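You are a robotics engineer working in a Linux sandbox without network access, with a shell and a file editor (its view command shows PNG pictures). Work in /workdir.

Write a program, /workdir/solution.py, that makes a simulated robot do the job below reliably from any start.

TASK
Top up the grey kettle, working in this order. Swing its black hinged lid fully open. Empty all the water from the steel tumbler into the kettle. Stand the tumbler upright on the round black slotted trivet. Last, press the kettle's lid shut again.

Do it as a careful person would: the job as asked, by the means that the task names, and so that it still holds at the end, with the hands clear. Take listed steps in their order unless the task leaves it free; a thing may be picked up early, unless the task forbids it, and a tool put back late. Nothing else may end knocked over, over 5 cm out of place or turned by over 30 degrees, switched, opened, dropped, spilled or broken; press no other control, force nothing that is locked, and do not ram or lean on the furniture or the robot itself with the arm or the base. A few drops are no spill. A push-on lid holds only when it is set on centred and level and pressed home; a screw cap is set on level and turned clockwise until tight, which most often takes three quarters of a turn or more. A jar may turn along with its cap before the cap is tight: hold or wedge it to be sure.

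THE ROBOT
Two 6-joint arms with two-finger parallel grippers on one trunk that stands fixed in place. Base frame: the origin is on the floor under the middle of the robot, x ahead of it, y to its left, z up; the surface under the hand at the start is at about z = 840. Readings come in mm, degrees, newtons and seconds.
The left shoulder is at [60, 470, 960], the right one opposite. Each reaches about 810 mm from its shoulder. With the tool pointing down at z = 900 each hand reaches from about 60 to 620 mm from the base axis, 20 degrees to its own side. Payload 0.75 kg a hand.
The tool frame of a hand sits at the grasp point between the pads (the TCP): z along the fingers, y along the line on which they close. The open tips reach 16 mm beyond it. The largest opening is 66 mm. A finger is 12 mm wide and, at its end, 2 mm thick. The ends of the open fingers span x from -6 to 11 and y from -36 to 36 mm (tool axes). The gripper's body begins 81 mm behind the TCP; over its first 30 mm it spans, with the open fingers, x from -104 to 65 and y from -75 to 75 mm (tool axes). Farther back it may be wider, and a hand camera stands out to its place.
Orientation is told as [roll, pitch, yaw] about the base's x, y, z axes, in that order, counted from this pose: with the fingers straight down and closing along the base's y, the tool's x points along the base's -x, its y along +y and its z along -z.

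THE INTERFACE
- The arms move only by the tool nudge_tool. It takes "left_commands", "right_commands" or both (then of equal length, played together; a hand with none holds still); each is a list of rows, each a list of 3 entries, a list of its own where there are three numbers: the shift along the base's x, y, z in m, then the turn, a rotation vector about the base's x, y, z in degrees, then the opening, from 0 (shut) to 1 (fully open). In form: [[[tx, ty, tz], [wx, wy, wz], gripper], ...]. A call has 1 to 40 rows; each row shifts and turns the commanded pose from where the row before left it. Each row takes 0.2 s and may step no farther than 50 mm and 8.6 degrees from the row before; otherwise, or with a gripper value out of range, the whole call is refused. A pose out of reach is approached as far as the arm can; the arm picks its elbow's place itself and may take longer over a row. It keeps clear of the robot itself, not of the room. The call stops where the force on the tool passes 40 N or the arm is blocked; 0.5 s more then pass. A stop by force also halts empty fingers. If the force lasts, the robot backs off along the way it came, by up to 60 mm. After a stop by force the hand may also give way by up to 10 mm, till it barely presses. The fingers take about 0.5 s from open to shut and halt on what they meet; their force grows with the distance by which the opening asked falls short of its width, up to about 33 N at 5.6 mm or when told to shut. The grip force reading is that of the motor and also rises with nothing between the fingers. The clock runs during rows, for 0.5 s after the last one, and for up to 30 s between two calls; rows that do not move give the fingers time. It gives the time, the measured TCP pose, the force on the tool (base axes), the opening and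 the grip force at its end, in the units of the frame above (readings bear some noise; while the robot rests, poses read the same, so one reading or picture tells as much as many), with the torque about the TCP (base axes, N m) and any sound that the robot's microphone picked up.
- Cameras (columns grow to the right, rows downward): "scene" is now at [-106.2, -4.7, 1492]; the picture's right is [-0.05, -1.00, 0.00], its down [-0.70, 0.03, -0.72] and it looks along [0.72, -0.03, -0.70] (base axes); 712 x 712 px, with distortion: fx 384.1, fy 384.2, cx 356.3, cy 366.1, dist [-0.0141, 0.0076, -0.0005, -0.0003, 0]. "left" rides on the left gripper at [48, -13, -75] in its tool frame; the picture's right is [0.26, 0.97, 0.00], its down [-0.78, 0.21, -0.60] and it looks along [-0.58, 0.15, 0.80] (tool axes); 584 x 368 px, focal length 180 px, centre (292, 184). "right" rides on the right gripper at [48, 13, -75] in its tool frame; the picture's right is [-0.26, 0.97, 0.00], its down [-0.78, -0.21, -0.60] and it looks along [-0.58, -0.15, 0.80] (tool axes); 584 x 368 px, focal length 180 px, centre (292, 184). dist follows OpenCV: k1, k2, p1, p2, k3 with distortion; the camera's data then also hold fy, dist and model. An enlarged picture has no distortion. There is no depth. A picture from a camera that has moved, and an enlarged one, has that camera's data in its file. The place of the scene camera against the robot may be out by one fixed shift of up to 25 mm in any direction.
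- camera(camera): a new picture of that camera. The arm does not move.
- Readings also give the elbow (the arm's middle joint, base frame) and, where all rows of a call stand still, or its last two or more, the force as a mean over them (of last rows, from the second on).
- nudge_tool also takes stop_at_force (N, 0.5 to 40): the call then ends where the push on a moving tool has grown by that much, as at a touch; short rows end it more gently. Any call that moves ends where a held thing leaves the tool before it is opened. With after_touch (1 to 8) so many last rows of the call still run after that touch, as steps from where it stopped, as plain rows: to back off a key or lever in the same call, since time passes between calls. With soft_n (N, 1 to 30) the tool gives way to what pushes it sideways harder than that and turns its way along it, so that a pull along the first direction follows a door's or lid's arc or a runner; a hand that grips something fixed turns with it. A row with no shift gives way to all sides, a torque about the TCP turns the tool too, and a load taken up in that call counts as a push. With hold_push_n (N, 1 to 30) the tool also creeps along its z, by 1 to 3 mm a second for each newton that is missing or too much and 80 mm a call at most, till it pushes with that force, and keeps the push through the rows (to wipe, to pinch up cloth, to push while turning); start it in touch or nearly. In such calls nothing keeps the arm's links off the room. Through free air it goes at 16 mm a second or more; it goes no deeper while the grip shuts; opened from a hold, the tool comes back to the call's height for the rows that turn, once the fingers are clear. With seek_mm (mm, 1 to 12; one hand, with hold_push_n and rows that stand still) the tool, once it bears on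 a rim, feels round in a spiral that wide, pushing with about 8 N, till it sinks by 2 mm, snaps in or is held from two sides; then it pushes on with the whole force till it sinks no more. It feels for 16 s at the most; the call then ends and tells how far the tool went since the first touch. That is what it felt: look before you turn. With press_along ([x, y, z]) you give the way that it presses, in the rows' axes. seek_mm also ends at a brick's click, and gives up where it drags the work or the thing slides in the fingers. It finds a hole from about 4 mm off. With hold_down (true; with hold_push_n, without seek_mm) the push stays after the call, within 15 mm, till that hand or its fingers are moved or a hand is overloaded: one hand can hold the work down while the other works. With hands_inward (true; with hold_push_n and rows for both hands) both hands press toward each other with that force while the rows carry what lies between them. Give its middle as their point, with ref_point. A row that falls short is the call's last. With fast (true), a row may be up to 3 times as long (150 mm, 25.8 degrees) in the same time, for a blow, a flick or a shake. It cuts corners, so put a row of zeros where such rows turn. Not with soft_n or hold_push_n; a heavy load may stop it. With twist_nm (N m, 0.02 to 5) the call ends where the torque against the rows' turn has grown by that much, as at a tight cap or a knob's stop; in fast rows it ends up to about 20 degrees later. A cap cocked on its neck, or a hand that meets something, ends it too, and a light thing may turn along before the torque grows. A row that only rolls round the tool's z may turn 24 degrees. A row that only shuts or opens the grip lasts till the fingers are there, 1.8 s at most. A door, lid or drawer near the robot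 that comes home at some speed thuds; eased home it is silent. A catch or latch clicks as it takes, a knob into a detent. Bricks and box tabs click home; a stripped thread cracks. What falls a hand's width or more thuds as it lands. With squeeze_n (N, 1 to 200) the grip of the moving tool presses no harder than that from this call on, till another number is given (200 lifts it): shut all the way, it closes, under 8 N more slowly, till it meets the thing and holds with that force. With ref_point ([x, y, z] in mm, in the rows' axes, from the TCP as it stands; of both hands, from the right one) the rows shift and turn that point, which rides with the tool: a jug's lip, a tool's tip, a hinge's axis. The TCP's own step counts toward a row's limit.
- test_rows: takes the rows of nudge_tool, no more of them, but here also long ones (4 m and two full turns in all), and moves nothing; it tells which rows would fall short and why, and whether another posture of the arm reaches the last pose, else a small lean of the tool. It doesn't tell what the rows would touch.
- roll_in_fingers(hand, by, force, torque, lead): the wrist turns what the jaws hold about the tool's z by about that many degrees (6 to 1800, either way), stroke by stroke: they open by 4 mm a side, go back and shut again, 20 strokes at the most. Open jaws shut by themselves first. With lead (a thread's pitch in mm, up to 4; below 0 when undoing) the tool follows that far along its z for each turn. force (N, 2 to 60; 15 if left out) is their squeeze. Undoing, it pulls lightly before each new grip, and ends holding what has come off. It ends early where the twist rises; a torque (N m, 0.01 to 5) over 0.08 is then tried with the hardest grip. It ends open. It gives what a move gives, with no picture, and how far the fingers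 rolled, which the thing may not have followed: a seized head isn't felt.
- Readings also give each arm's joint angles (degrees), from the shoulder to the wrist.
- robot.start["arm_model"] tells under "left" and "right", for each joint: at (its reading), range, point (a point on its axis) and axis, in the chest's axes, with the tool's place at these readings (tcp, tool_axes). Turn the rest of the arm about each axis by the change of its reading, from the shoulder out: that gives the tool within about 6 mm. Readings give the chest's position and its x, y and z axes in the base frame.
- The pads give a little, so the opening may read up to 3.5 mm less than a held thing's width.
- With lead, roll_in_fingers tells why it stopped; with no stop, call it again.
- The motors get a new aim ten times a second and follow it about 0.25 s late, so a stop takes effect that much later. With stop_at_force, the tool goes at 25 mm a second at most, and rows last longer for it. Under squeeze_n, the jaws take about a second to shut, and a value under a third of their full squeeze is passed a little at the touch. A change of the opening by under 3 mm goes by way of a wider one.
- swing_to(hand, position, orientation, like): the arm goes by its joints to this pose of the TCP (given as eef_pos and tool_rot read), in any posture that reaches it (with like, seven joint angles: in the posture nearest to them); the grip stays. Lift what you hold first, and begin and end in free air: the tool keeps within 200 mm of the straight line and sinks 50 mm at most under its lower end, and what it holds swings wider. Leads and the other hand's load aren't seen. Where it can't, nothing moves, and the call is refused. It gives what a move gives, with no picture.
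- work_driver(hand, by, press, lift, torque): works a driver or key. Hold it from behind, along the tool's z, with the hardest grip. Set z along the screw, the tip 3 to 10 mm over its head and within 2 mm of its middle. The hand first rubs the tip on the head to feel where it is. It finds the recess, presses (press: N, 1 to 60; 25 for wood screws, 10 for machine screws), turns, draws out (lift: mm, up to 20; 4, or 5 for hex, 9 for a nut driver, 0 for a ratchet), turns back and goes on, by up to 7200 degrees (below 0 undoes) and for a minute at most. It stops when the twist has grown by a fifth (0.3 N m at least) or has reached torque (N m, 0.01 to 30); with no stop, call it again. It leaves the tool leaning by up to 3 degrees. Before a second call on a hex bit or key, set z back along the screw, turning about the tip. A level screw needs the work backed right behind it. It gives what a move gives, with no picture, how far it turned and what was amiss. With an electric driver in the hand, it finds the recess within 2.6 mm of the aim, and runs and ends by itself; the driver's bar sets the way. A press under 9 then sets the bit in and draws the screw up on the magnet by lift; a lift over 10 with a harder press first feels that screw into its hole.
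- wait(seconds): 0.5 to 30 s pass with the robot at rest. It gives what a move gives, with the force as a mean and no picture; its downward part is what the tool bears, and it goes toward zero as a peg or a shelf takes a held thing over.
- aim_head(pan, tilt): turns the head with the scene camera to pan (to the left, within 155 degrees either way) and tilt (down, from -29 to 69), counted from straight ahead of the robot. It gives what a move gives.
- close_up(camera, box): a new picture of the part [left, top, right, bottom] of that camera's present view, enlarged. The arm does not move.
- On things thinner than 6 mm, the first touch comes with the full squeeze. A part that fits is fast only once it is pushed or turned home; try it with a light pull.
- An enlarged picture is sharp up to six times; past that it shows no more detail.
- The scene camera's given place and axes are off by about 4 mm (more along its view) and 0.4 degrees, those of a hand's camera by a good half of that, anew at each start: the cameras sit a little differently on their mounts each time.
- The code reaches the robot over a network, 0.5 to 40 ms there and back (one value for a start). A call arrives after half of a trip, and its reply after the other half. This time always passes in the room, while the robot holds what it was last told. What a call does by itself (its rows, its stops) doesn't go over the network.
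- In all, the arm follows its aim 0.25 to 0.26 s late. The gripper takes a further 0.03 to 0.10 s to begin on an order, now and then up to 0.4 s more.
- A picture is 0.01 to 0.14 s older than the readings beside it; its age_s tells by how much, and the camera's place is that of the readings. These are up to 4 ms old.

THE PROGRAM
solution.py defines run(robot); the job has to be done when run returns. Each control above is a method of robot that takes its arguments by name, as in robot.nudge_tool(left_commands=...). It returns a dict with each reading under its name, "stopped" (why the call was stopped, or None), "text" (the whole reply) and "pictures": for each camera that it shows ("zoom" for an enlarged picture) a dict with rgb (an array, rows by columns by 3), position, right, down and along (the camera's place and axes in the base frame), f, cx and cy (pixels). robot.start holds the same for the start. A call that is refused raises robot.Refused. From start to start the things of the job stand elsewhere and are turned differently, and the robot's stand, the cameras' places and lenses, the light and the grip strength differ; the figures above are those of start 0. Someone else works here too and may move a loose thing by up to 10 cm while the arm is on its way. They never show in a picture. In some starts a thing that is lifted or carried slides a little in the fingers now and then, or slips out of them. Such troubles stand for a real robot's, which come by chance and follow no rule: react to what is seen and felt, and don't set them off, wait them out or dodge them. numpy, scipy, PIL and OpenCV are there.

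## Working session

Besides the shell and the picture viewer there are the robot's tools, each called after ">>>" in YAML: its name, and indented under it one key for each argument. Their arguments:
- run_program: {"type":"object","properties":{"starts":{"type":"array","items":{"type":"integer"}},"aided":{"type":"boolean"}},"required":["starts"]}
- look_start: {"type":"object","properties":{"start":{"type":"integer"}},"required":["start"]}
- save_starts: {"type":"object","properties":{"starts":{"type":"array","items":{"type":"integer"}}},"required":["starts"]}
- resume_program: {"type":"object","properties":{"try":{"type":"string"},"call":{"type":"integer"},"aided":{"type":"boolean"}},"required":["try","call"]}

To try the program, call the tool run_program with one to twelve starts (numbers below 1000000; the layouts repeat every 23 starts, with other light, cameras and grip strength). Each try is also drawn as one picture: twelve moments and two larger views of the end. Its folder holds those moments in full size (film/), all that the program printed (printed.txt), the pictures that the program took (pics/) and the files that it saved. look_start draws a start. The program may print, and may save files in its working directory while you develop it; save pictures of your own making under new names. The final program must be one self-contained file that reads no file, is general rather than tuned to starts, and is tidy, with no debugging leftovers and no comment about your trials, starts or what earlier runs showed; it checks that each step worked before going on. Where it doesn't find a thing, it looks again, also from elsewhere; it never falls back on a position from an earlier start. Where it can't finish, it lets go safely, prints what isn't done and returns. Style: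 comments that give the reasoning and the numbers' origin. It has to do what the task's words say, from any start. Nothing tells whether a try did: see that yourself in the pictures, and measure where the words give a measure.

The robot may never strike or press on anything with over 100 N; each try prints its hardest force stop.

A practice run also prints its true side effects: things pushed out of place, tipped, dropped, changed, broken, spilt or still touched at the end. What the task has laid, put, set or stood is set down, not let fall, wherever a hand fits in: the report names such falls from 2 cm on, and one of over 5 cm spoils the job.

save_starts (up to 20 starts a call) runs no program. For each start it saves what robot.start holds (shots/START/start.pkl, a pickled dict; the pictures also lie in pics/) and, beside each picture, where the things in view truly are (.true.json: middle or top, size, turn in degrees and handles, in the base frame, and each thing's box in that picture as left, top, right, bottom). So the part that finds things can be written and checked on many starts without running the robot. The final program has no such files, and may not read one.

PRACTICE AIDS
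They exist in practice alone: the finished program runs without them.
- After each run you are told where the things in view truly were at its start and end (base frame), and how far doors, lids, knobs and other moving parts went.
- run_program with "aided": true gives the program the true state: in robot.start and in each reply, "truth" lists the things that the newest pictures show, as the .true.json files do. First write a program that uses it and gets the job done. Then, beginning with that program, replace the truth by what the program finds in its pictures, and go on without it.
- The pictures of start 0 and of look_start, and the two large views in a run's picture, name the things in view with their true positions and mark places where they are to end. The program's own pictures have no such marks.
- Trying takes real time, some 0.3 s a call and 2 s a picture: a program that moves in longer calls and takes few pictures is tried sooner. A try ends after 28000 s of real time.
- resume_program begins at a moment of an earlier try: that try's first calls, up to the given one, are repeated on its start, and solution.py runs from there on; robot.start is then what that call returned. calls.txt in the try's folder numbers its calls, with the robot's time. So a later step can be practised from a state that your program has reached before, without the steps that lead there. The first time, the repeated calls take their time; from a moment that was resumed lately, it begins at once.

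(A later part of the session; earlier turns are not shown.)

```bash
cd /workdir; cat src/50_plans.py
```

```text
# ------------------------------------------------------------------ plans
# A plan is chosen from many candidate paths at once. Their poses are arrays whose first axis
# runs along the path and whose second runs over the candidates.

def choices(*options):
    """All combinations of the options, one flat array for each."""
    return [grid.ravel().astype(float) for grid in np.meshgrid(*options, indexing="ij")]


def finer(table, parts):
    """A table of waypoints with each step cut into so many parts."""
    table = np.asarray(table, float)
    share = (np.arange(parts) / parts).reshape((-1,) + (1,) * table.ndim)
    steps = np.swapaxes(table[:-1] + share * (table[1:] - table[:-1]), 0, 1)
    return np.concatenate([steps.reshape((-1,) + table.shape[1:]), table[-1:]])


def placed(points, origins, axes):
    """Points of a body at each of these poses."""
    return origins[..., None, :] + points @ inv(axes)


def strain(q):
    """How ill a joint path suits the arm; infinite where it cannot be followed.

    A stretched arm is the least exact, a folded one comes near its own base, and a roll that
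    races ahead of the other joints tells of a path close by the wrist's singular posture.
    """
    step = abs(np.diff(q, axis=0)).max((0, -1), initial=0)
    cost = ((np.maximum(65 - q[..., 2].min(0), 0) / 15) ** 2
            + (np.maximum(q[..., 2].max(0) - 145, 0) / 10) ** 2
            + (np.maximum(step - 8, 0) / 6) ** 2)
    return np.where(in_range(q).all(0) & (step < 22), cost, np.inf)


def best(cost, spare):
    """The index and total cost of the best candidate that has room, or (None, inf).

    spare(indices) gives how many mm those candidates have beyond what they need. That is the
    slow part, so it is asked in order of cost until no better candidate can follow.
    """
    order = np.argsort(cost)[:np.isfinite(cost).sum()]
    winner, lowest = None, np.inf
    for first in range(0, len(order), 20):
        some = order[first:first + 20]
        if cost[some[0]] >= lowest:
            break
        room = spare(some)
        total = np.where(room > 0, cost[some] + (np.maximum(12 - room, 0) / 6) ** 2, np.inf)
        if total.min() < lowest:
            winner, lowest = some[total.argmin()], total.min()
    return winner, lowest


def gap(arm, q, body, things, floor=COUNTER):
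    """The least distance along each joint path from the forearm, and from the body (points
    in tool axes), to the things and to the floor."""
    elbow, wrist, tcp, tool = arm.links(q)
    hand = placed(body, tcp, tool)
    forearm = np.stack([wrist + share * (elbow - wrist) for share in (0, 0.15, 0.3, 0.5, 0.7)], -2)
    least = hand[..., 2].min((0, -1)) - floor
    for thing in things:
        least = np.minimum(least, thing.distance(hand).min((0, -1)))
        least = np.minimum(least, thing.distance(forearm).min((0, -1)) - 40)
    return least


def free_path(arm, goal, body, things):
    """Postures that lead from where the arm is to the goal with room for the body, or None.

    The way is straight in the joints if that is clear. Else, near one end or both, the arm is
    drawn up and back, and swung aside at the waist.
    """
    options = np.split(np.array(choices(*[[0, 0.3], [0, 0.3, 0.6, 1], [0, -12, 12]] * 2)), 2)
    vias = []
    for here, there, (share, rise, aside) in zip((arm.q, goal), (goal, arm.q), options):
        via = here + share[:, None] * (there - here)
        via[:, 0] += aside
        via[:, 1:3] += rise[:, None] * ([-28, 85] - via[:, 1:3])
        vias.append(via)
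    q = finer([arm.q + 0 * vias[0], *vias, goal + 0 * vias[0]], 10)
    length = norm(np.diff(arm.links(q)[2], axis=0)).sum(0) + abs(np.diff(q, axis=0)).max(-1).sum(0)
    # The moving arm strays by up to 15 mm. Next to its ends the way may have less room.
    ends = [min(22, gap(arm, end[None, None], body, things)[0] - 5) for end in (arm.q, goal)]
    parts = (slice(0, 5), ends[0]), (slice(5, -5), 22), (slice(-5, None), ends[1])
    index, _ = best(length / 100 + options[0][0] + options[1][0], lambda some: np.min(
        [gap(arm, q[part, some], body, things) - needed for part, needed in parts], 0))
    return None if index is None else q[10::10, index]


class KnobPinch:
    """A pinch on the lid's knob that rides with the lid between shut and open.

    In the lid's axes the fingers close level, along the heading `turn`, and the tool leans
    by `lean` about that line. A rigid pinch leaves the light kettle at rest, so the lean
    changes on the way, by `swivel`, only where the arm could not follow otherwise.
    """

    POINT = np.array([3.0, 0, 6])           # the middle of the pads, in tool axes
    WIDTH = 46.0                            # opening that leaves 11 mm on each side of the knob
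    BACK = 60.0                             # how far off the hand waits

    def __init__(self, arm, turn, lean, swivel, cost=0.0):
        self.arm, self.turn, self.lean, self.swivel, self.cost = arm, turn, lean, swivel, cost

    def pose(self, kettle, lid, back=0.0):
        lean = self.lean + self.swivel * lid / kettle.OPEN
        tool = kettle.lid_axes(lid) @ rot_z(self.turn) @ rot_y(180 + lean)
        return kettle.on_lid(kettle.KNOB, lid) - apply(tool, self.POINT + vec(0, 0, back)), tool

    def lid_at(self, kettle, tcp):
        """The lid's angle at which the pinch is nearest to this TCP."""
        lids = np.arange(0, kettle.OPEN + 0.1, 0.5)
        return lids[norm(self.pose(kettle, lids)[0] - tcp).argmin()]

    @classmethod
    def plan(cls, arm, kettle, closing):
        lids = np.r_[0, 0, np.linspace(0, kettle.OPEN + 2, 16), [kettle.OPEN] * 2]
        backs = np.r_[cls.BACK, cls.BACK / 2, np.zeros(16), cls.BACK / 2, cls.BACK]
        lids, backs = [column[::-1 if closing else 1, None] for column in (lids, backs)]
        turn, lean, end = choices(np.arange(0, 360, 10), *[np.arange(-80, 81, 10)] * 2)
        tcps, tools = cls(arm, turn, lean, end - lean).pose(kettle, lids, backs)
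        # A swivel about any line but the hinge's twists the kettle as well.
        twist = abs(end - lean) / 25 * (1 + abs(sin(turn))) + (lean / 72) ** 6 + (end / 72) ** 6
        body = hand_points(cls.WIDTH)

        def spare(some):
            points = placed(body, tcps[:, some], tools[:, some])
            to_lid = [kettle.to_lid(at, lid, knob=False) for at, lid in zip(points, lids[:, 0])]
            # The fingers are meant to come near the lid; the rest keeps farther off.
            room = np.minimum(to_lid, kettle.to_body(points)) - np.where(body[:, 2] > -60, -6, 5)
            return np.where(np.min(to_lid, (0, 2)) > 0, room.min((0, 2)), 0)

        index, cost = best(strain(arm.joint_path(tcps, tools)) + twist, spare)
        return None if index is None else cls(arm, turn[index], lean[index], (end - lean)[index], cost)


class FingerLift:
    """Works the lid with the lower of the open fingers, where the hinge is on the far side
    and the knob swings out of reach.

    The finger dips into the spout, gets its pad under the lid's front edge and lifts. To shut
    the lid, the upper finger draws its top edge forward, and it comes down on the lower one.
    """

    # Waypoints: the lid's angle, the lower fingertip's x and z on the lid, the tool's pitch
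    # and the opening. The pad is steep in the spout, which is only 34 mm long.
    OPENS = dict(
        near=[[0, 50, 260, 62, 66], [0, 47, 212, 62, 66], [0, 47, 184, 62, 66]],
        swing=[[0, 47, 184, 62, 66], [0, 37, 184, 62, 66], [5, 35, 184, 52, 66],
               [10, 32, 186, 42, 66], [20, 24, 190, 30, 66], [30, 20, 192, 25, 66],
               [45, 20, 192, 22, 66], [60, 20, 192, 18, 66], [78, 20, 192, 15, 66]],
        off=[[82, 20, 192, 15, 66], [82, 20, 140, 15, 66]])
    SHUTS = dict(
        near=[[82, 80, 160, 50, 42], [82, 40, 180, 50, 42], [82, 10, 182, 50, 42]],
        swing=[[82, 10, 182, 50, 42], [76, 3, 182, 50, 42], [68, 3, 182, 50, 42],
               [60, 10, 186, 45, 42], [45, 18, 190, 35, 42], [35, 20, 192, 28, 66],
               [20, 26, 190, 32, 66], [12, 33, 187, 42, 66], [6, 37, 186, 52, 66]],
        off=[[6, 37, 186, 52, 66], [3, 50, 192, 58, 66], [0, 56, 260, 62, 66]])

    def __init__(self, arm, side, turn, swerve, cost=0.0):
        self.arm, self.side, self.turn, self.swerve, self.cost = arm, side, turn, swerve, cost

    def pose(self, kettle, table):
        """The tool heads for the hinge, but for `turn` at first and `swerve` more when open."""
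        lid, x, z, pitch, opening = np.moveaxis(table, -1, 0)
        heading = kettle.heading + 180 + self.turn + self.swerve * lid / kettle.OPEN
        tool = rot_z(heading) @ rot_y(90 + pitch) @ rot_z(90 * self.side)
        tip = vec(3, -self.side * opening / 2, 16)
        return kettle.on_lid(vec(x, 0, z), lid) - apply(tool, tip), tool

    @classmethod
    def plan(cls, arm, kettle, closing):
        table = finer(np.vstack(list((cls.SHUTS if closing else cls.OPENS).values())), 2)[:, None]
        side, turn, swerve = choices([-1, 1], [-20, -10, 0, 10, 20], np.arange(-30, 31, 10))
        q = arm.joint_path(*cls(arm, side, turn, swerve).pose(kettle, table))
        # Its margins are smaller than those of a pinch on the knob, so it counts as dearer.
        cost = strain(q) + 3.5 + (turn / 15) ** 2 + ((turn + swerve) / 35) ** 2
        index = cost.argmin()
        return cls(arm, side[index], turn[index], swerve[index], cost[index]) if cost[index] < np.inf else None


class Press:
    """The shut fingertips on top of the lid's knob."""

    TOP = Kettle.KNOB + 10 * UP
    WAIT = 45.0                             # how high over it the hand waits

    def __init__(self, arm, pitch, slant, cost=0.0):
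        self.arm, self.pitch, self.slant, self.cost = arm, pitch, slant, cost

    def pose(self, kettle, up):
        tool = self.arm.axes(kettle.place, self.pitch + 0.0 * up, self.slant)
        # What touches is the lowest corner of the tips.
        return kettle.world(self.TOP) + vec(0, 0, up) - apply(tool, [8, 0, 16]), tool

    @classmethod
    def plan(cls, arm, kettle):
        pitch, slant = choices(np.arange(25, 86, 10), [-30, -15, 0, 15, 30])
        q = arm.joint_path(*cls(arm, pitch, slant).pose(kettle, np.array([[cls.WAIT], [20], [-8]])))
        cost = strain(q) + ((85 - pitch) / 50) ** 2 + (slant / 30) ** 2
        index, cost = best(cost, lambda some: gap(arm, q[:, some], HAND_BODY, [kettle]) - 8)
        return None if index is None else cls(arm, pitch[index], slant[index], cost)


class Hold:
    """How the tumbler sits in the fingers: its foot and its axes, in the tool's axes.

    It tapers from 76 to 55 mm and the hand opens 66 mm, so it is taken from the side and low
    down. The tool is pitched so that the hand camera under it clears the counter.
    """

    PITCH, HEIGHT, DEPTH = 28.0, 31.0, 7.0  # the TCP is this high and this far past the axis

    def __init__(self, foot=None, axes=None):
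        self.axes = rot_y(90 + self.PITCH).T if axes is None else axes
        self.foot = self.axes @ [-self.DEPTH, 0, -self.HEIGHT] if foot is None else foot

    def pose(self, foot, axes):
        """The hand's pose that gives the tumbler this one."""
        tool = axes @ self.axes.T
        return foot - apply(tool, self.foot), tool

    def tumbler(self, tcp, tool):
        return tcp + apply(tool, self.foot), tool @ self.axes

    def body(self):
        return np.vstack([hand_points(60), placed(Tumbler.points(), self.foot, self.axes)])


def bearing(arm, point):
    return atan2(point[..., 1] - arm.base[1], point[..., 0] - arm.base[0])


class Stand:
    """The hand's way to and from a tumbler that stands at a place, along a heading."""

    # Waypoints: how far back along the heading and how far up.
    SIDEWAYS = np.array([[85.0, 70], [70, 0], [35, 0], [0, 0]])
    LIFT = 55.0

    def __init__(self, arm, place, heading, cost=0.0):
        self.arm, self.place, self.heading, self.cost = arm, place, heading, cost

    def pose(self, hold, back, up):
        axes = rot_z(self.heading + 0.0 * (back + up))
        return hold.pose(self.place + apply(axes, vec(-back, 0, up)), axes)

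    def away(self, hold):
        """The poses from above the place down to it and away from the tumbler."""
        return self.pose(hold, *np.vstack([[0, self.LIFT], self.SIDEWAYS[::-1]]).T)

    def lifted(self, hold):
        """The joint readings after picking up."""
        back, up = finer(np.vstack([self.SIDEWAYS, [0, self.LIFT]]), 3).T
        return self.arm.joint_path(*self.pose(hold, back, up))[-1]

    @classmethod
    def plans(cls, arm, place, hold, things):
        """The ways that have room among the things, best first."""
        back, up = finer(np.vstack([cls.SIDEWAYS, [0, cls.LIFT]]), 3).T[..., None]
        slant = np.r_[0.0, np.outer(np.arange(12, 90, 12), [-1, 1]).ravel()]
        heading = bearing(arm, place) + slant
        q = arm.joint_path(*cls(arm, place, heading).pose(hold, back, up))
        room = gap(arm, q, hand_points(OPENING), things, floor=-np.inf) - 6
        cost = strain(q) + (slant / 45) ** 2 + (np.maximum(25 - room, 0) / 12) ** 2
        cost[room < 0] = np.inf
        return [cls(arm, place, heading[i], cost[i]) for i in np.argsort(cost) if cost[i] < np.inf]


@functools.cache
def headroom(margin=19, cell=4, half=65):
    """For each cell round an open kettle, the height from which on a point keeps the margin
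    from it. The margin covers 5 mm of calibration error and 10 mm of sag."""
    kettle, cells = Kettle(0, 0, 0, Kettle.OPEN), cell * np.arange(-half, half + 1)
    heights = np.full((len(cells),) * 2, float(margin))
    for z in range(margin, 340, 3):
        heights[kettle.distance(vec(cells[:, None], cells, COUNTER + z)) < margin] = z + 3

    def lookup(points):
        i, j = np.moveaxis(np.clip(points[..., :2] / cell + half + 0.5, 0, 2 * half).astype(int), -1, 0)
        return heights[i, j]

    return lookup


class Pour:
    """Tips the tumbler over the kettle, as low as the rim and the open lid allow.

    The hand heads along `heading` at first and the tumbler tips toward `way`; both turn by
    `drift` as it tips. From the first drop on, the stream's middle stays at the point `aim`.
    The half-full tumbler starts to pour at 55 degrees and is empty before 100.
    """

    TILTS = np.array([0.0, 12, 24, 35, 45, 54, 63, 72, 81, 90, 99, 108])
    FLOWING = 45.0
    # The middle of what the open lid leaves free, and places up to 18 mm from the axis.
    AIMS = np.array([[6.0, 0, 0], [20, 0, 0], [13, 14, 0], [13, -14, 0], [0, 18, 0], [0, -18, 0]])

    def __init__(self, arm, heading, way, drift, aim, heights=None, cost=0.0):
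        self.arm, self.heading, self.way, self.drift = arm, heading, way, drift
        self.aim, self.heights, self.cost = aim, heights, cost

    def tumbler(self, kettle, tilt, height):
        """The tumbler's foot and axes at this tilt, with its lip so high above the rim."""
        way = rot_z(self.way + self.drift * tilt / self.TILTS[-1])
        # The stream is thrown 22 mm in a fall of 80 mm, and the last drops fall straight.
        short = apply(way, vec(1.2 * np.sqrt(height), 0, 0))
        # Before the water flows the tumbler keeps nearer to the arm, which saves reach.
        back = vec(45 * np.maximum(1 - tilt / self.FLOWING, 0), 0, 0)
        lip = (kettle.world(self.aim + vec(0, 0, kettle.RIM + height)) - short
               - apply(rot_z(bearing(self.arm, kettle.place)), back))
        tipped = way @ rot_y(tilt)
        return (lip - apply(tipped, [Tumbler.RIM_RADIUS, 0, Tumbler.HEIGHT]),
                tipped @ rot_z(self.heading - self.way))

    def poses(self, kettle, hold, tilts):
        return hold.pose(*self.tumbler(kettle, tilts, np.interp(tilts, self.TILTS, self.heights)))

    @classmethod
    def plans(cls, arm, kettle, hold):
        """The best few ways to pour with this arm, best first."""
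        slant, aside, side, drift, aim = choices(np.arange(-60, 61, 10), np.arange(45, 121, 15),
                                                 [-1, 1], [-25, 0, 25], range(len(cls.AIMS)))
        heading = bearing(arm, kettle.place) + slant
        every = cls(arm, heading, heading + side * aside, drift, cls.AIMS[aim.astype(int)])
        # Only those are worked out that the arm can follow at a usual height.
        tilts, body = cls.TILTS[:, None], hold.body()
        usual = np.interp(tilts, [0, 54, 108], [120, 50, 35])
        kept = strain(arm.joint_path(*hold.pose(*every.tumbler(kettle, tilts, usual)))) < np.inf
        kept |= strain(arm.joint_path(*hold.pose(*every.tumbler(kettle, tilts, usual + 100)))) < np.inf
        slant, aside, drift, aim = slant[kept], aside[kept], drift[kept], aim[kept]
        every = cls(arm, every.heading[kept], every.way[kept], drift, every.aim[kept])
        heights = np.empty((len(tilts), kept.sum()))
        for row, tilt in zip(heights, tilts):
            tcps, tools = hold.pose(*every.tumbler(kettle, tilt, 60.0))
            points = placed(body, (tcps - kettle.place) @ kettle.axes, kettle.axes.T @ tools)
            row[:] = np.maximum(60 + (headroom()(points) - points[..., 2]).max(-1), 25)
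        # The height changes by 1.6 mm a degree at most, which is about that of tipping in place.
        heights = (heights - 1.6 * abs(tilts - tilts.T)[..., None]).max(1)
        q = arm.joint_path(*hold.pose(*every.tumbler(kettle, tilts, heights)))
        fall = heights[5:10].mean(0)
        # Tipped sideways the tumbler lies on one finger; tipped forward it may swivel.
        cost = (strain(q) + (fall / 70) ** 2 + (slant / 60) ** 2 + cos(aside) ** 2
                + (drift / 40) ** 2 + 0.8 * (aim > 0))
        plans = []
        while len(plans) < 3:
            i, total = best(cost, lambda some: gap(arm, q[:, some], body, [kettle]) - 5)
            if i is None:
                break
            plans.append(cls(arm, every.heading[i], every.way[i], drift[i], every.aim[i], heights[:, i], total))
            cost[(abs(slant - slant[i]) < 15) & (abs(wrap(every.way - every.way[i])) < 60)] = np.inf
        return plans


def level_path(arm, q, hold, onward, things):
    """A joint path from q that carries the tumbler upright to the first of the hand's poses
    `onward`, in a posture from which the rest of them can be followed. Gives it and its cost.

    The tumbler swings about the arm's waist, higher than the dishes on the counter. The
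    hand's slant against the arm changes early or late, so as to get round or squarely
    through the wrist's straight posture.
    """
    def polar(tcp, tool):
        foot, axes = hold.tumbler(tcp, tool)
        turn = bearing(arm, foot)
        return np.array([turn, norm((foot - arm.base)[:2]), foot[2],
                         wrap(atan2(axes[1, 0], axes[0, 0]) - turn)])

    start, end = polar(*arm.links(q)[2:]), polar(onward[0][0], onward[1][0])
    high, far = max(start[2], end[2], COUNTER + 130), max(start[1], end[1])
    slants = [start[3], 0, end[3]]
    z, radius, first, last, early, late = choices(
        [COUNTER + 130, high, high + 60], [min(start[1], end[1]), far, min(far, 480)],
        slants, slants, [0, 1], [0, 1])
    way = [start, [*start[:3], np.where(early, first, start[3])], [start[0], radius, z, first],
           [end[0], radius, z, last], [*end[:3], np.where(late, last, end[3])], end]
    way = [np.stack(np.broadcast_arrays(*point, z)[:4], -1) for point in way]
    turn, radius, z, slant = np.moveaxis(finer(way, 14), -1, 0)
    feet = vec(arm.base[0] + radius * cos(turn), arm.base[1] + radius * sin(turn), z)
    paths = arm.joint_path(*hold.pose(feet, rot_z(turn + slant)), near=q)
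    rest = arm.joint_path(*[np.repeat(part[:, None], paths.shape[1], 1) for part in onward], near=paths[-1])
    length = norm(np.diff(feet, axis=0)).sum(0) + 3 * abs(np.diff(slant, axis=0)).sum(0)
    cost = strain(paths) + length / 400 + np.where(strain(rest) < np.inf, 0, np.inf)
    body = hold.body()
    # Next to its ends the way cannot have more room than they have.
    needed = min(25, *[gap(arm, paths[i][None, :1], body, things)[0] - 6 for i in (0, -1)])
    index, cost = best(cost, lambda some: 2 * (gap(arm, paths[::2, some], body, things) - needed))
    return (None if index is None else paths[:, index]), cost
```

```bash
cd /workdir; cat src/80_job.py; cat dev/mk.sh dev/devkit.py dev/stub.py
```

```text
# ------------------------------------------------------------------ the job

def cheapest(plans, what):
    plans = [plan for plan in plans if plan]
    if not plans:
        raise Trouble("neither arm can " + what)
    return min(plans, key=lambda plan: plan.cost)


class Job:
    # Postures for the calibration: the left hand's x, y and z, its pitch, slant and roll. They
    # turn every joint, show much bare counter and keep 90 mm above the kettle.
    POSTURES = [(330, 330, 1150, 90, 0, 0), (320, 200, 1170, 70, 25, -40),
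                (300, 100, 1180, 55, 0, 60), (300, 100, 1180, 55, 0, -60),
                (310, 200, 1170, 60, -30, 0), (260, 330, 1020, 55, 0, 0)]

    def __init__(self, robot):
        self.robot = robot
        self.arms = [Arm(robot, side) for side in SIDES]
        self.calibration = Calibration(self.arms)
        self.eyes = Eyes(robot, self.arms, self.calibration)
        self.kettle = self.tumbler = self.trivet = None
        self.holder = self.hold = None      # the arm that has the tumbler, and how
        self.full = True

    # -- looking

    def things(self):
        return [self.kettle, self.trivet] + ([] if self.holder else [self.tumbler])

    def look(self):
        """Find all the things anew, with the empty hands out of the way."""
        self.park()
        self.kettle = self.eyes.find_kettle()
        self.trivet = self.eyes.find_trivet()
        if not self.holder:
            self.tumbler = self.eyes.find_tumbler()

    def confirm(self, name):
        """See that a thing is still where it was planned for; someone may have moved it."""
        before = getattr(self, name)
        now = self.eyes.follow(before)
        if now is None or norm(now.hull() - before.hull()).max() > 8:
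            raise Setback(f"the {name} is not where it was")
        setattr(self, name, now)

    # -- moving

    def go(self, arm, poses, pace, touching=False):
        self.follow(arm, arm.joint_path(*poses, near=arm.q), pace, touching)

    def follow(self, arm, path, pace, touching=False):
        stopped = arm.follow(path, pace, touching)
        if stopped:
            raise Setback(f"the {arm.side} arm was stopped: {stopped}")

    def travel(self, arm, goal):
        """Go to these joint readings, round the things, with no water in the hand."""
        body = self.hold.body() if arm is self.holder else hand_points(OPENING)
        path = free_path(arm, goal, body, self.things())
        if path is None:
            raise Setback(f"the {arm.side} arm has no free way")
        self.follow(arm, path, (35, 7))

    def park(self):
        for arm in self.arms:
            if arm is not self.holder and abs(arm.q - arm.home).max() > 3:
                self.travel(arm, arm.home)

    def calibrate(self):
        self.calibration.make_map(self.eyes.counter(), [thing.hull() for thing in self.things()])
        for arm in self.arms:
            for x, y, z, pitch, slant, roll in self.POSTURES:
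                point = vec(x, -arm.sign * y, z)
                tool = arm.axes(point, pitch, -arm.sign * slant, -arm.sign * roll)
                self.follow(arm, [arm.joints(point, tool)], (40, 8))
                self.calibration.sight(arm)
            self.follow(arm, [arm.home], (40, 8))
        self.calibration.solve()

    # -- the lid

    def swing_lid(self, closing):
        plans = [way.plan(arm, self.kettle, closing) for arm in self.arms
                 for way in (KnobPinch, FingerLift)]
        plan = cheapest(plans, "work the lid")
        (self.swing_by_knob if isinstance(plan, KnobPinch) else self.swing_by_edge)(plan, closing)

    def swing_by_knob(self, pinch, closing):
        arm, lid = pinch.arm, self.kettle.lid
        arm.grip = pinch.WIDTH / OPENING
        self.travel(arm, arm.joints(*pinch.pose(self.kettle, lid, pinch.BACK)))
        self.confirm("kettle")
        kettle = self.kettle
        try:
            for backs, pace in (([40, 20, 15], (15, 4)), ([7, 0], (6, 4))):
                self.go(arm, pinch.pose(kettle, np.full(len(backs), lid), np.array(backs)), pace)
                arm.settle(*pinch.pose(kettle, lid, backs[-1]))
            # A light pinch lets the knob turn a little in it, and tugs less at the kettle.
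            arm.set_grip(0, squeeze_n=6)
            if not 17 < arm.opening < 29:
                raise Setback("the fingers missed the knob")
            # The arc starts from where the hand has truly got to.
            (tcp, tool), (meant_tcp, meant_tool) = arm.pose(), pinch.pose(kettle, lid)
            shift, turn = meant_tool.T @ (tcp - meant_tcp), meant_tool.T @ tool
            stages = [np.linspace(lid, 4, 14), [0.0]] if closing else [np.linspace(lid, 78, 14), [81.0], [83.0]]
            for stage, lids in enumerate(stages):
                tcps, tools = pinch.pose(kettle, np.array(lids))
                try:
                    self.go(arm, (tcps + apply(tools, shift), tools @ turn), (5, 3), stage > 0)
                finally:
                    lid = pinch.lid_at(kettle, arm.pose()[0] - arm.pose()[1] @ turn.T @ shift)
        finally:
            arm.set_grip(pinch.WIDTH)
            kettle.lid = lid
            self.go(arm, pinch.pose(kettle, np.full(3, lid), np.array([20, 40, pinch.BACK])), (10, 4))

    def swing_by_edge(self, lift, closing):
        arm, tables = lift.arm, lift.SHUTS if closing else lift.OPENS
        near, swing, off = [np.array(table, float) for table in tables.values()]
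        arm.grip = near[0, 4] / OPENING
        self.travel(arm, arm.joints(*lift.pose(self.kettle, near[0])))
        self.confirm("kettle")
        kettle = self.kettle
        for rows, pace in ((near[:2], (15, 4)), (near[1:], (5, 3))):
            self.go(arm, lift.pose(kettle, finer(rows, 3)), pace)
            arm.settle(*lift.pose(kettle, rows[-1]))
        if not closing:
            swing = np.vstack([swing, swing[-1] + [4, 0, 0, 0, 0], swing[-1] + [7, 0, 0, 0, 0]])
        for rows in zip(swing, swing[1:]):
            arm.grip = rows[1][4] / OPENING
            self.go(arm, lift.pose(kettle, finer(rows, 2)[1:]), (4, 3), touching=True)
        kettle.lid = off[-1, 0]
        self.go(arm, lift.pose(kettle, finer(off, 3)[1:]), (6, 3), touching=True)

    def open_lid(self):
        if self.kettle.lid < self.kettle.OPEN - 2.5:
            self.swing_lid(closing=False)
            self.look()
        if self.kettle.lid < self.kettle.OPEN - 2.5:
            raise Setback("the lid is not fully open")

    def shut_lid(self):
        if self.kettle.lid > 10:
            self.swing_lid(closing=True)
            self.look()
        if self.kettle.lid > 10:
            raise Setback("the lid is still open")
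        press = cheapest([Press.plan(arm, self.kettle) for arm in self.arms], "press the lid")
        arm, arm.grip = press.arm, 0.0
        self.travel(arm, arm.joints(*press.pose(self.kettle, press.WAIT)))
        self.confirm("kettle")
        try:
            pressed = self.lower(arm, lambda up: press.pose(self.kettle, up))
        finally:
            self.go(arm, press.pose(self.kettle, np.array([press.WAIT])), (10, 4), touching=True)
        arm.grip = 1.0
        self.look()
        if not pressed or self.kettle.lid > 3:
            raise Setback("the lid is not pressed home")

    def lower(self, arm, pose):
        """Go down through pose(up) till something bears the hand. Gives whether it does.

        The force reading is mostly friction, so a touch shows better in the hand's staying
        behind its aim. The arm is soft: 6 mm behind is a push of about 5 N.
        """
        self.go(arm, pose(np.array([14.0])), (10, 4))
        arm.settle(*pose(14.0))
        for up in np.arange(6.0, -20, -4):
            self.go(arm, pose(np.array([up])), (5, 4), touching=True)
            if arm.pose()[0][2] - pose(up)[0][2] > 6:
                return True
        return False

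    # -- the tumbler

    def stands(self, arm, place, hold):
        under = norm((place - self.trivet.place)[:2]) < Trivet.RADIUS
        return Stand.plans(arm, place, hold, [self.kettle] + ([] if under else [self.trivet]))[:4]

    def on_trivet(self):
        return self.trivet.place + Trivet.HEIGHT * UP

    def check_hold(self):
        """See that the tumbler is still in the hand, and how it sits there."""
        arm = self.holder
        if not 44 < arm.opening < 64:
            self.holder, arm.load = None, 0.0
            raise Setback("the tumbler is not in the hand")
        self.hold = self.eyes.in_hand(arm, self.hold)

    def pick_up(self, stand):
        arm, hold = stand.arm, Hold()
        arm.grip = 1.0
        self.travel(arm, arm.joints(*stand.pose(hold, *stand.SIDEWAYS[0])))
        self.confirm("tumbler")
        stand.place = self.tumbler.place
        try:
            self.go(arm, stand.pose(hold, np.array([78, 70]), np.array([35, 4])), (15, 4))
            arm.settle(*stand.pose(hold, 70, 0))
            self.confirm("tumbler")
            stand.place = self.tumbler.place
            self.go(arm, stand.pose(hold, np.array([60, 50, 42]), 0), (8, 4))
            arm.settle(*stand.pose(hold, 42, 0))
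            self.go(arm, stand.pose(hold, np.array([30, 15, 0]), 0), (5, 4))
            arm.set_grip(0, squeeze_n=30)
            self.holder, self.hold, arm.load = arm, hold, 0.2 if self.full else 0.08
            if 44 < arm.opening < 64:
                self.go(arm, stand.pose(hold, 0, np.array([15, 35, stand.LIFT])), (6, 4))
            self.check_hold()
        except Setback:
            if not self.holder or not 44 < arm.opening < 64:
                self.let_go(stand, hold)
            raise

    def let_go(self, stand, hold):
        arm, self.holder = stand.arm, None
        arm.relax()
        arm.set_grip(OPENING)
        arm.load = 0.0
        self.go(arm, stand.pose(hold, np.array([20, 45, 70, 85]), np.array([0, 0, 5, 70])), (8, 4))

    def carry(self, onward):
        arm = self.holder
        if self.full:
            path, _ = level_path(arm, arm.q, self.hold, onward, self.things())
            if path is None:
                raise Setback("there is no level way for the tumbler")
            self.follow(arm, path, (20, 4))
        else:
            self.travel(arm, arm.joints(onward[0][0], onward[1][0]))
        self.check_hold()

    def put_down(self, stand):
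        arm = self.holder
        self.carry(stand.away(self.hold))
        if stand.place[2] > COUNTER:
            self.confirm("trivet")
            stand.place = self.on_trivet()
        if not self.lower(arm, lambda up: stand.pose(self.hold, 0, up)):
            self.go(arm, stand.pose(self.hold, 0, np.array([stand.LIFT])), (10, 4))
            raise Setback("nothing bears the tumbler")
        self.tumbler = Tumbler(*stand.place)
        self.let_go(stand, self.hold)

    def route(self, uses, onward):
        """The cheapest of the uses that the tumbler can be brought to, with the way to pick it
        up for that (None if it is in the hand). onward(use, hold) gives a use's poses."""
        hold = self.hold if self.holder else Hold()
        pairs = [(use.cost, None, use) for use in uses if use.arm is self.holder]
        for arm in [] if self.holder else self.arms:
            pairs += [(stand.cost + use.cost, stand, use)
                      for stand in self.stands(arm, self.tumbler.place, hold)
                      for use in uses if use.arm is arm]
        winner, lowest = None, np.inf
        for cost, stand, use in sorted(pairs, key=lambda pair: pair[0]):
            if cost + 1 >= lowest:
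                break
            q = stand.lifted(hold) if stand else use.arm.q
            if self.full:
                cost += level_path(use.arm, q, hold, onward(use, hold), [self.kettle, self.trivet])[1]
            if cost < lowest:
                winner, lowest = (stand, use), cost
        return winner

    def pass_over(self, taker):
        """Stand the tumbler on bare counter where the other arm can take it."""
        giver, = [arm for arm in self.arms if arm is not taker]
        hold, uses = self.hold if self.holder else Hold(), []
        for place in self.eyes.bare_places([self.kettle, self.trivet]):
            takes = self.stands(taker, place, Hold())
            for stand in self.stands(giver, place, hold)[:2] if takes else []:
                stand.cost += takes[0].cost
                uses.append(stand)
        route = self.route(sorted(uses, key=lambda use: use.cost)[:8], Stand.away)
        if not route:
            raise Trouble("there is no place to pass the tumbler to the other arm")
        if route[0]:
            self.pick_up(route[0])
        self.put_down(route[1])
        self.look()

    def fetch(self, plans, onward):
        """Get the tumbler into a hand that can do one of plans(arm, hold). Gives that plan."""
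        for _ in range(2):
            uses = [use for arm in self.arms
                    for use in plans(arm, self.hold if arm is self.holder else Hold())]
            route = self.route(uses, onward)
            if route and route[0]:
                self.pick_up(route[0])
                route = self.route(plans(self.holder, self.hold), onward)
            if route:
                return route[1]
            self.pass_over(cheapest(uses, "bring the tumbler there").arm)
        raise Setback("the tumbler could not be fetched")

    def empty_tumbler(self):
        def plans(arm, hold):
            pours = Pour.plans(arm, self.kettle, hold)
            # An arm that cannot reach the trivet afterwards has to pass the tumbler on.
            puts = [stand.cost for stand in self.stands(arm, self.on_trivet(), hold)]
            for pour in pours:
                pour.cost += min(puts + [4])
            return pours

        def onward(pour, hold):
            return pour.poses(self.kettle, hold, pour.TILTS)

        self.open_lid()
        pour = self.fetch(plans, onward)
        arm = self.holder
        self.carry(onward(pour, self.hold))
        self.confirm("kettle")

        def tip(start, end, pace):
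            self.go(arm, pour.poses(self.kettle, self.hold, np.linspace(start, end, 12)), pace)

        tip(0, pour.FLOWING, (12, 4))
        arm.settle(*pour.poses(self.kettle, self.hold, pour.FLOWING), within=2)
        self.check_hold()
        tip(pour.FLOWING, 75, (6, 1.6))
        arm.load = 0.12
        tip(75, pour.TILTS[-1], (8, 2))
        arm.load = 0.08
        arm.take(self.robot.wait(seconds=2))
        self.check_hold()
        self.full = False
        tip(pour.TILTS[-1], 0, (20, 6))

    def stand_tumbler(self):
        def stands():
            return (not self.holder and self.tumbler.place[2] > COUNTER
                    and norm((self.tumbler.place - self.trivet.place)[:2]) < 30)

        if not stands():
            self.put_down(self.fetch(lambda arm, hold: self.stands(arm, self.on_trivet(), hold), Stand.away))
            self.look()
        if not stands():
            raise Setback("the tumbler does not stand on the trivet")

    def do(self, step):
        """Do a step, and after a setback look again and try anew."""
        for _ in range(5):
            try:
                return step()
            except Setback as setback:
                print("Trying again:", setback)
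                self.look()
        raise Trouble("too many setbacks")


def run(robot):
    job = Job(robot)
    job.look()
    job.calibrate()
    job.look()
    for step in (job.open_lid, job.empty_tumbler, job.stand_tumbler, job.shut_lid):
        job.do(step)
#!/bin/bash
cd /workdir; cat src/[1-58]*.py dev/devkit.py dev/stub.py > solution.py; python3 -m py_compile solution.py

# ---- development only
import pickle, sys, time
_log=open('log.txt','w') if __name__=='<run_path>' else sys.stdout
np.set_printoptions(precision=1,suppress=True,linewidth=200)
def log(*a): print(*a,file=_log,flush=True)
def zoom(robot,wide,X,half):
    c=wide.pixel(np.asarray(X,float)); h=min(half*wide.focal/wide.depth(np.asarray(X,float)),355); c=np.clip(c,h,712-h)
    r=robot.close_up(camera='scene',box=[int(c[0]-h),int(c[1]-h),int(c[0]+h),int(c[1]+h)])
    zoom.truth=r.get('truth'); return View.of(r['pictures']['zoom'])
def truth(t):
    T={}
    for o in t: T.setdefault(o['name'],{}).update(o)
    return T
def calibrate_dev(robot,sides=SIDES,poses=None):
    arms=[Arm(robot,s) for s in SIDES]; cal=Calibration(arms); wide=View.of(robot.start['pictures']['scene']); T=truth(robot.start['truth'])
    hull=lambda c,r,top: np.vstack([ring(r,COUNTER,24),ring(r,top,24)])+[c[0],c[1],0]
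    cal.make_map([zoom(robot,wide,[450,y,840],330) for y in (250,-250)],[hull(T['kettle lid']['centre'],88,1040),hull(T['steel tumbler']['centre'],45,937),hull(T['trivet']['top'],100,860)])
    for arm in arms:
        if arm.side not in sides: continue
        for x,y,z,pitch,slant,roll in poses or [(330,330,1150,90,0,0),(320,200,1170,70,25,-40),(300,100,1180,55,0,60),(300,100,1180,55,0,-60),(310,200,1170,60,-30,0),(260,330,1020,55,0,0)]:
            p=np.array([x,-arm.sign*y,z],float); st=arm.follow([arm.joints(p,arm.axes(p,pitch,-arm.sign*slant,-arm.sign*roll))],pace=(40,8))
            log(arm.side,st,arm.q,arm.pose()[0]-p,cal.sight(arm))
        arm.follow([arm.home],pace=(40,8))
    t=time.time(); log('misfit',cal.solve(),time.time()-t); log(np.round(cal.errors,2).tolist())
    return arms,cal,wide,T
def true_kettle(T):
    l=T['kettle lid']; ax=np.array(l['axis'],float); y=T['kettle']['yaw']; h=vec(cos(y),sin(y),0); o=np.array(l['pivot'])-61.5*h
    return Kettle(o[0],o[1],y+180,l['now'])
def state(tag,arm):
    T=truth(arm.reply.get('truth') or [])
    g=lambda n,k:T.get(n,{}).get(k)
    extra={k:v for k,v in arm.reply.items() if not any(k.startswith(s) for s in('left','right','chest','head','time','text','truth','pictures')) and v is not None}
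    log(tag,'t',arm.reply['time'],'tcp',arm.pose()[0],'F',arm.force,'open',arm.opening,arm.reply[arm.side+'_grasp_force'],'lid',g('kettle lid','now'),'kettle',g('kettle','centre'),g('kettle','yaw'),g('kettle','tilt'),'cup',g('steel tumbler','centre'),g('steel tumbler','tilt'),extra)

class Spy:
    """Wraps the robot: logs stops, sounds and jumps of the things."""
    def __init__(s,robot): s.robot=robot; s.start=robot.start; s.Refused=robot.Refused; s.T=truth(robot.start.get('truth') or []); s.n=0; s.last=robot.start
    def __getattr__(s,name):
        def call(**k):
            r=getattr(s.robot,name)(**k); s.n+=1; T=truth(r.get('truth') or [])
            if 'left_eef_pos' in r: s.last=r
            if r.get('stopped') or r.get('heard'): log('   !',s.n,name,r.get('stopped'),r.get('heard'),r.get('left_force'),r.get('right_force'))
            for n in ('kettle','steel tumbler','trivet'):
                if n in T and 'centre' in T[n] and 'centre' in s.T.get(n,{}):
                    d=np.subtract(T[n]['centre'],s.T[n]['centre']); near=min(norm(np.subtract(s.last[a+'_eef_pos'],T[n]['centre'])) for a in SIDES)
                    if norm(d)>3 and not(n=='steel tumbler' and near<45): log('   ! moved',s.n,name,n,d,'yaw',s.T[n]['yaw'],T[n]['yaw'],'nearest tcp',round(near),'t',r.get('time'))
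            for n in T: s.T.setdefault(n,{}).update(T[n])
            return r
        return call

# ---- truth-fed eyes that record a dataset
RECORD=[]
class Eyes:
    def __init__(s,robot,arms,cal):
        s.robot,s.arms,s.cal=robot,arms,cal; s.wide=View.of(robot.start['pictures']['scene'])
    def shot(s,tag,X,half,hold=None,arm=None,camera=None):
        if camera: s.robot.camera(camera=camera)
        else: zoom(s.robot,s.wide,X,half)
        RECORD.append(dict(tag=tag,call=s.robot.n,T=pickle.loads(pickle.dumps(s.robot.T)),errors=s.cal.errors.copy(),readings=[a.reading for a in s.arms],openings=[a.opening for a in s.arms],
            hold=hold and (hold.foot,hold.axes),arm=arm and arm.side,camera=camera))
        pickle.dump(RECORD,open('record.pkl','wb'))
    def counter(s): return [zoom(s.robot,s.wide,[450,y,840],330) for y in (250,-250)]
    def get(s,kind):
        T=s.robot.T
        if kind is Kettle: return true_kettle(T)
        if kind is Trivet: return Trivet(*T['trivet']['top'][:2])
        c=T['steel tumbler']['centre']; return Tumbler(c[0],c[1],COUNTER if c[2]<897 else COUNTER+18)
    def find_kettle(s):
        s.shot('survey',[470,-70,900],470); k=s.get(Kettle); s.shot('find kettle',k.place+140*UP,200); return k
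    def find_trivet(s): return s.get(Trivet)
    def find_tumbler(s):
        k=s.get(Tumbler); s.shot('find tumbler',k.place+50*UP,130); return k
    def follow(s,thing):
        s.shot('follow '+type(thing).__name__,thing.hull().mean(0),200 if isinstance(thing,Kettle) else 130)
        for a in s.arms:
            if abs(a.q-a.home).max()>3: s.shot('follow '+type(thing).__name__,None,None,arm=a,camera=a.side)
        return s.get(type(thing))
    def in_hand(s,arm,hold):
        f,A=hold.tumbler(*arm.pose()); s.shot('hand',f+A@[0,0,48.5],130,hold,arm); s.shot('hand',None,None,hold,arm,arm.side)
        t=s.robot.T['steel tumbler']; d=t['centre']-(f+A@[0,0,48.5]); log('   in hand: off',A.T@d,'tilt',round(acos(A[2,2]),1),t['tilt'],'open',arm.opening,'q',arm.q)
        return hold
    def bare_places(s,things):
        g=vec(*choices(np.arange(280,441,40),np.arange(-160,161,40)),COUNTER)
        return g[np.min([t.distance(g+30*UP) for t in things],0)>75]

def traced(name):
    f=getattr(Job,name)
    def g(self,*a,**k):
        t=time.time()
        def short(x):
            if hasattr(x,'cost'): return type(x).__name__+str({k:(v.side if k=='arm' else np.round(v,1).tolist()) for k,v in vars(x).items()})
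            return x if isinstance(x,(str,bool)) else ''
        log('>',name,*[short(x) for x in a],'call',self.robot.n,'t',self.robot.last['time'])
        try: r=f(self,*a,**k)
        except Exception as e:
            log('< ',name,'raised',repr(e)); raise
        T=self.robot.T; log('< ',name,short(r),'lid',T['kettle lid']['now'],'kettle',T['kettle']['centre'],T['kettle']['yaw'],T['kettle']['tilt'],'cup',T['steel tumbler']['centre'],T['steel tumbler']['tilt'],'trivet',T['trivet']['top'],'real',round(time.time()-t,1))
        return r
    setattr(Job,name,g)
for n in 'calibrate swing_by_knob swing_by_edge shut_lid lower pick_up put_down pass_over fetch empty_tumbler'.split(): traced(n)
_follow=Arm.follow
def follow(self,path,*a,**k):
    r=_follow(self,path,*a,**k); d=self.q-path[-1]; e=self.pose()[0]-self.links(np.asarray(path[-1]))[2]
    if abs(d).max()>4 or norm(e)>10: log('   ! off the path',self.side,'q',self.q,'meant',path[-1],'tcp error',e,'call',self.robot.n)
    return r
Arm.follow=follow
_solve=Calibration.solve
def solve(self):
    r=_solve(self); log('   sightings',len(self.sightings),'misfit',round(r,2),np.round(self.errors,2).tolist()); return r
Calibration.solve=solve
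_run=run
def run(robot):
    _run(Spy(robot))
```

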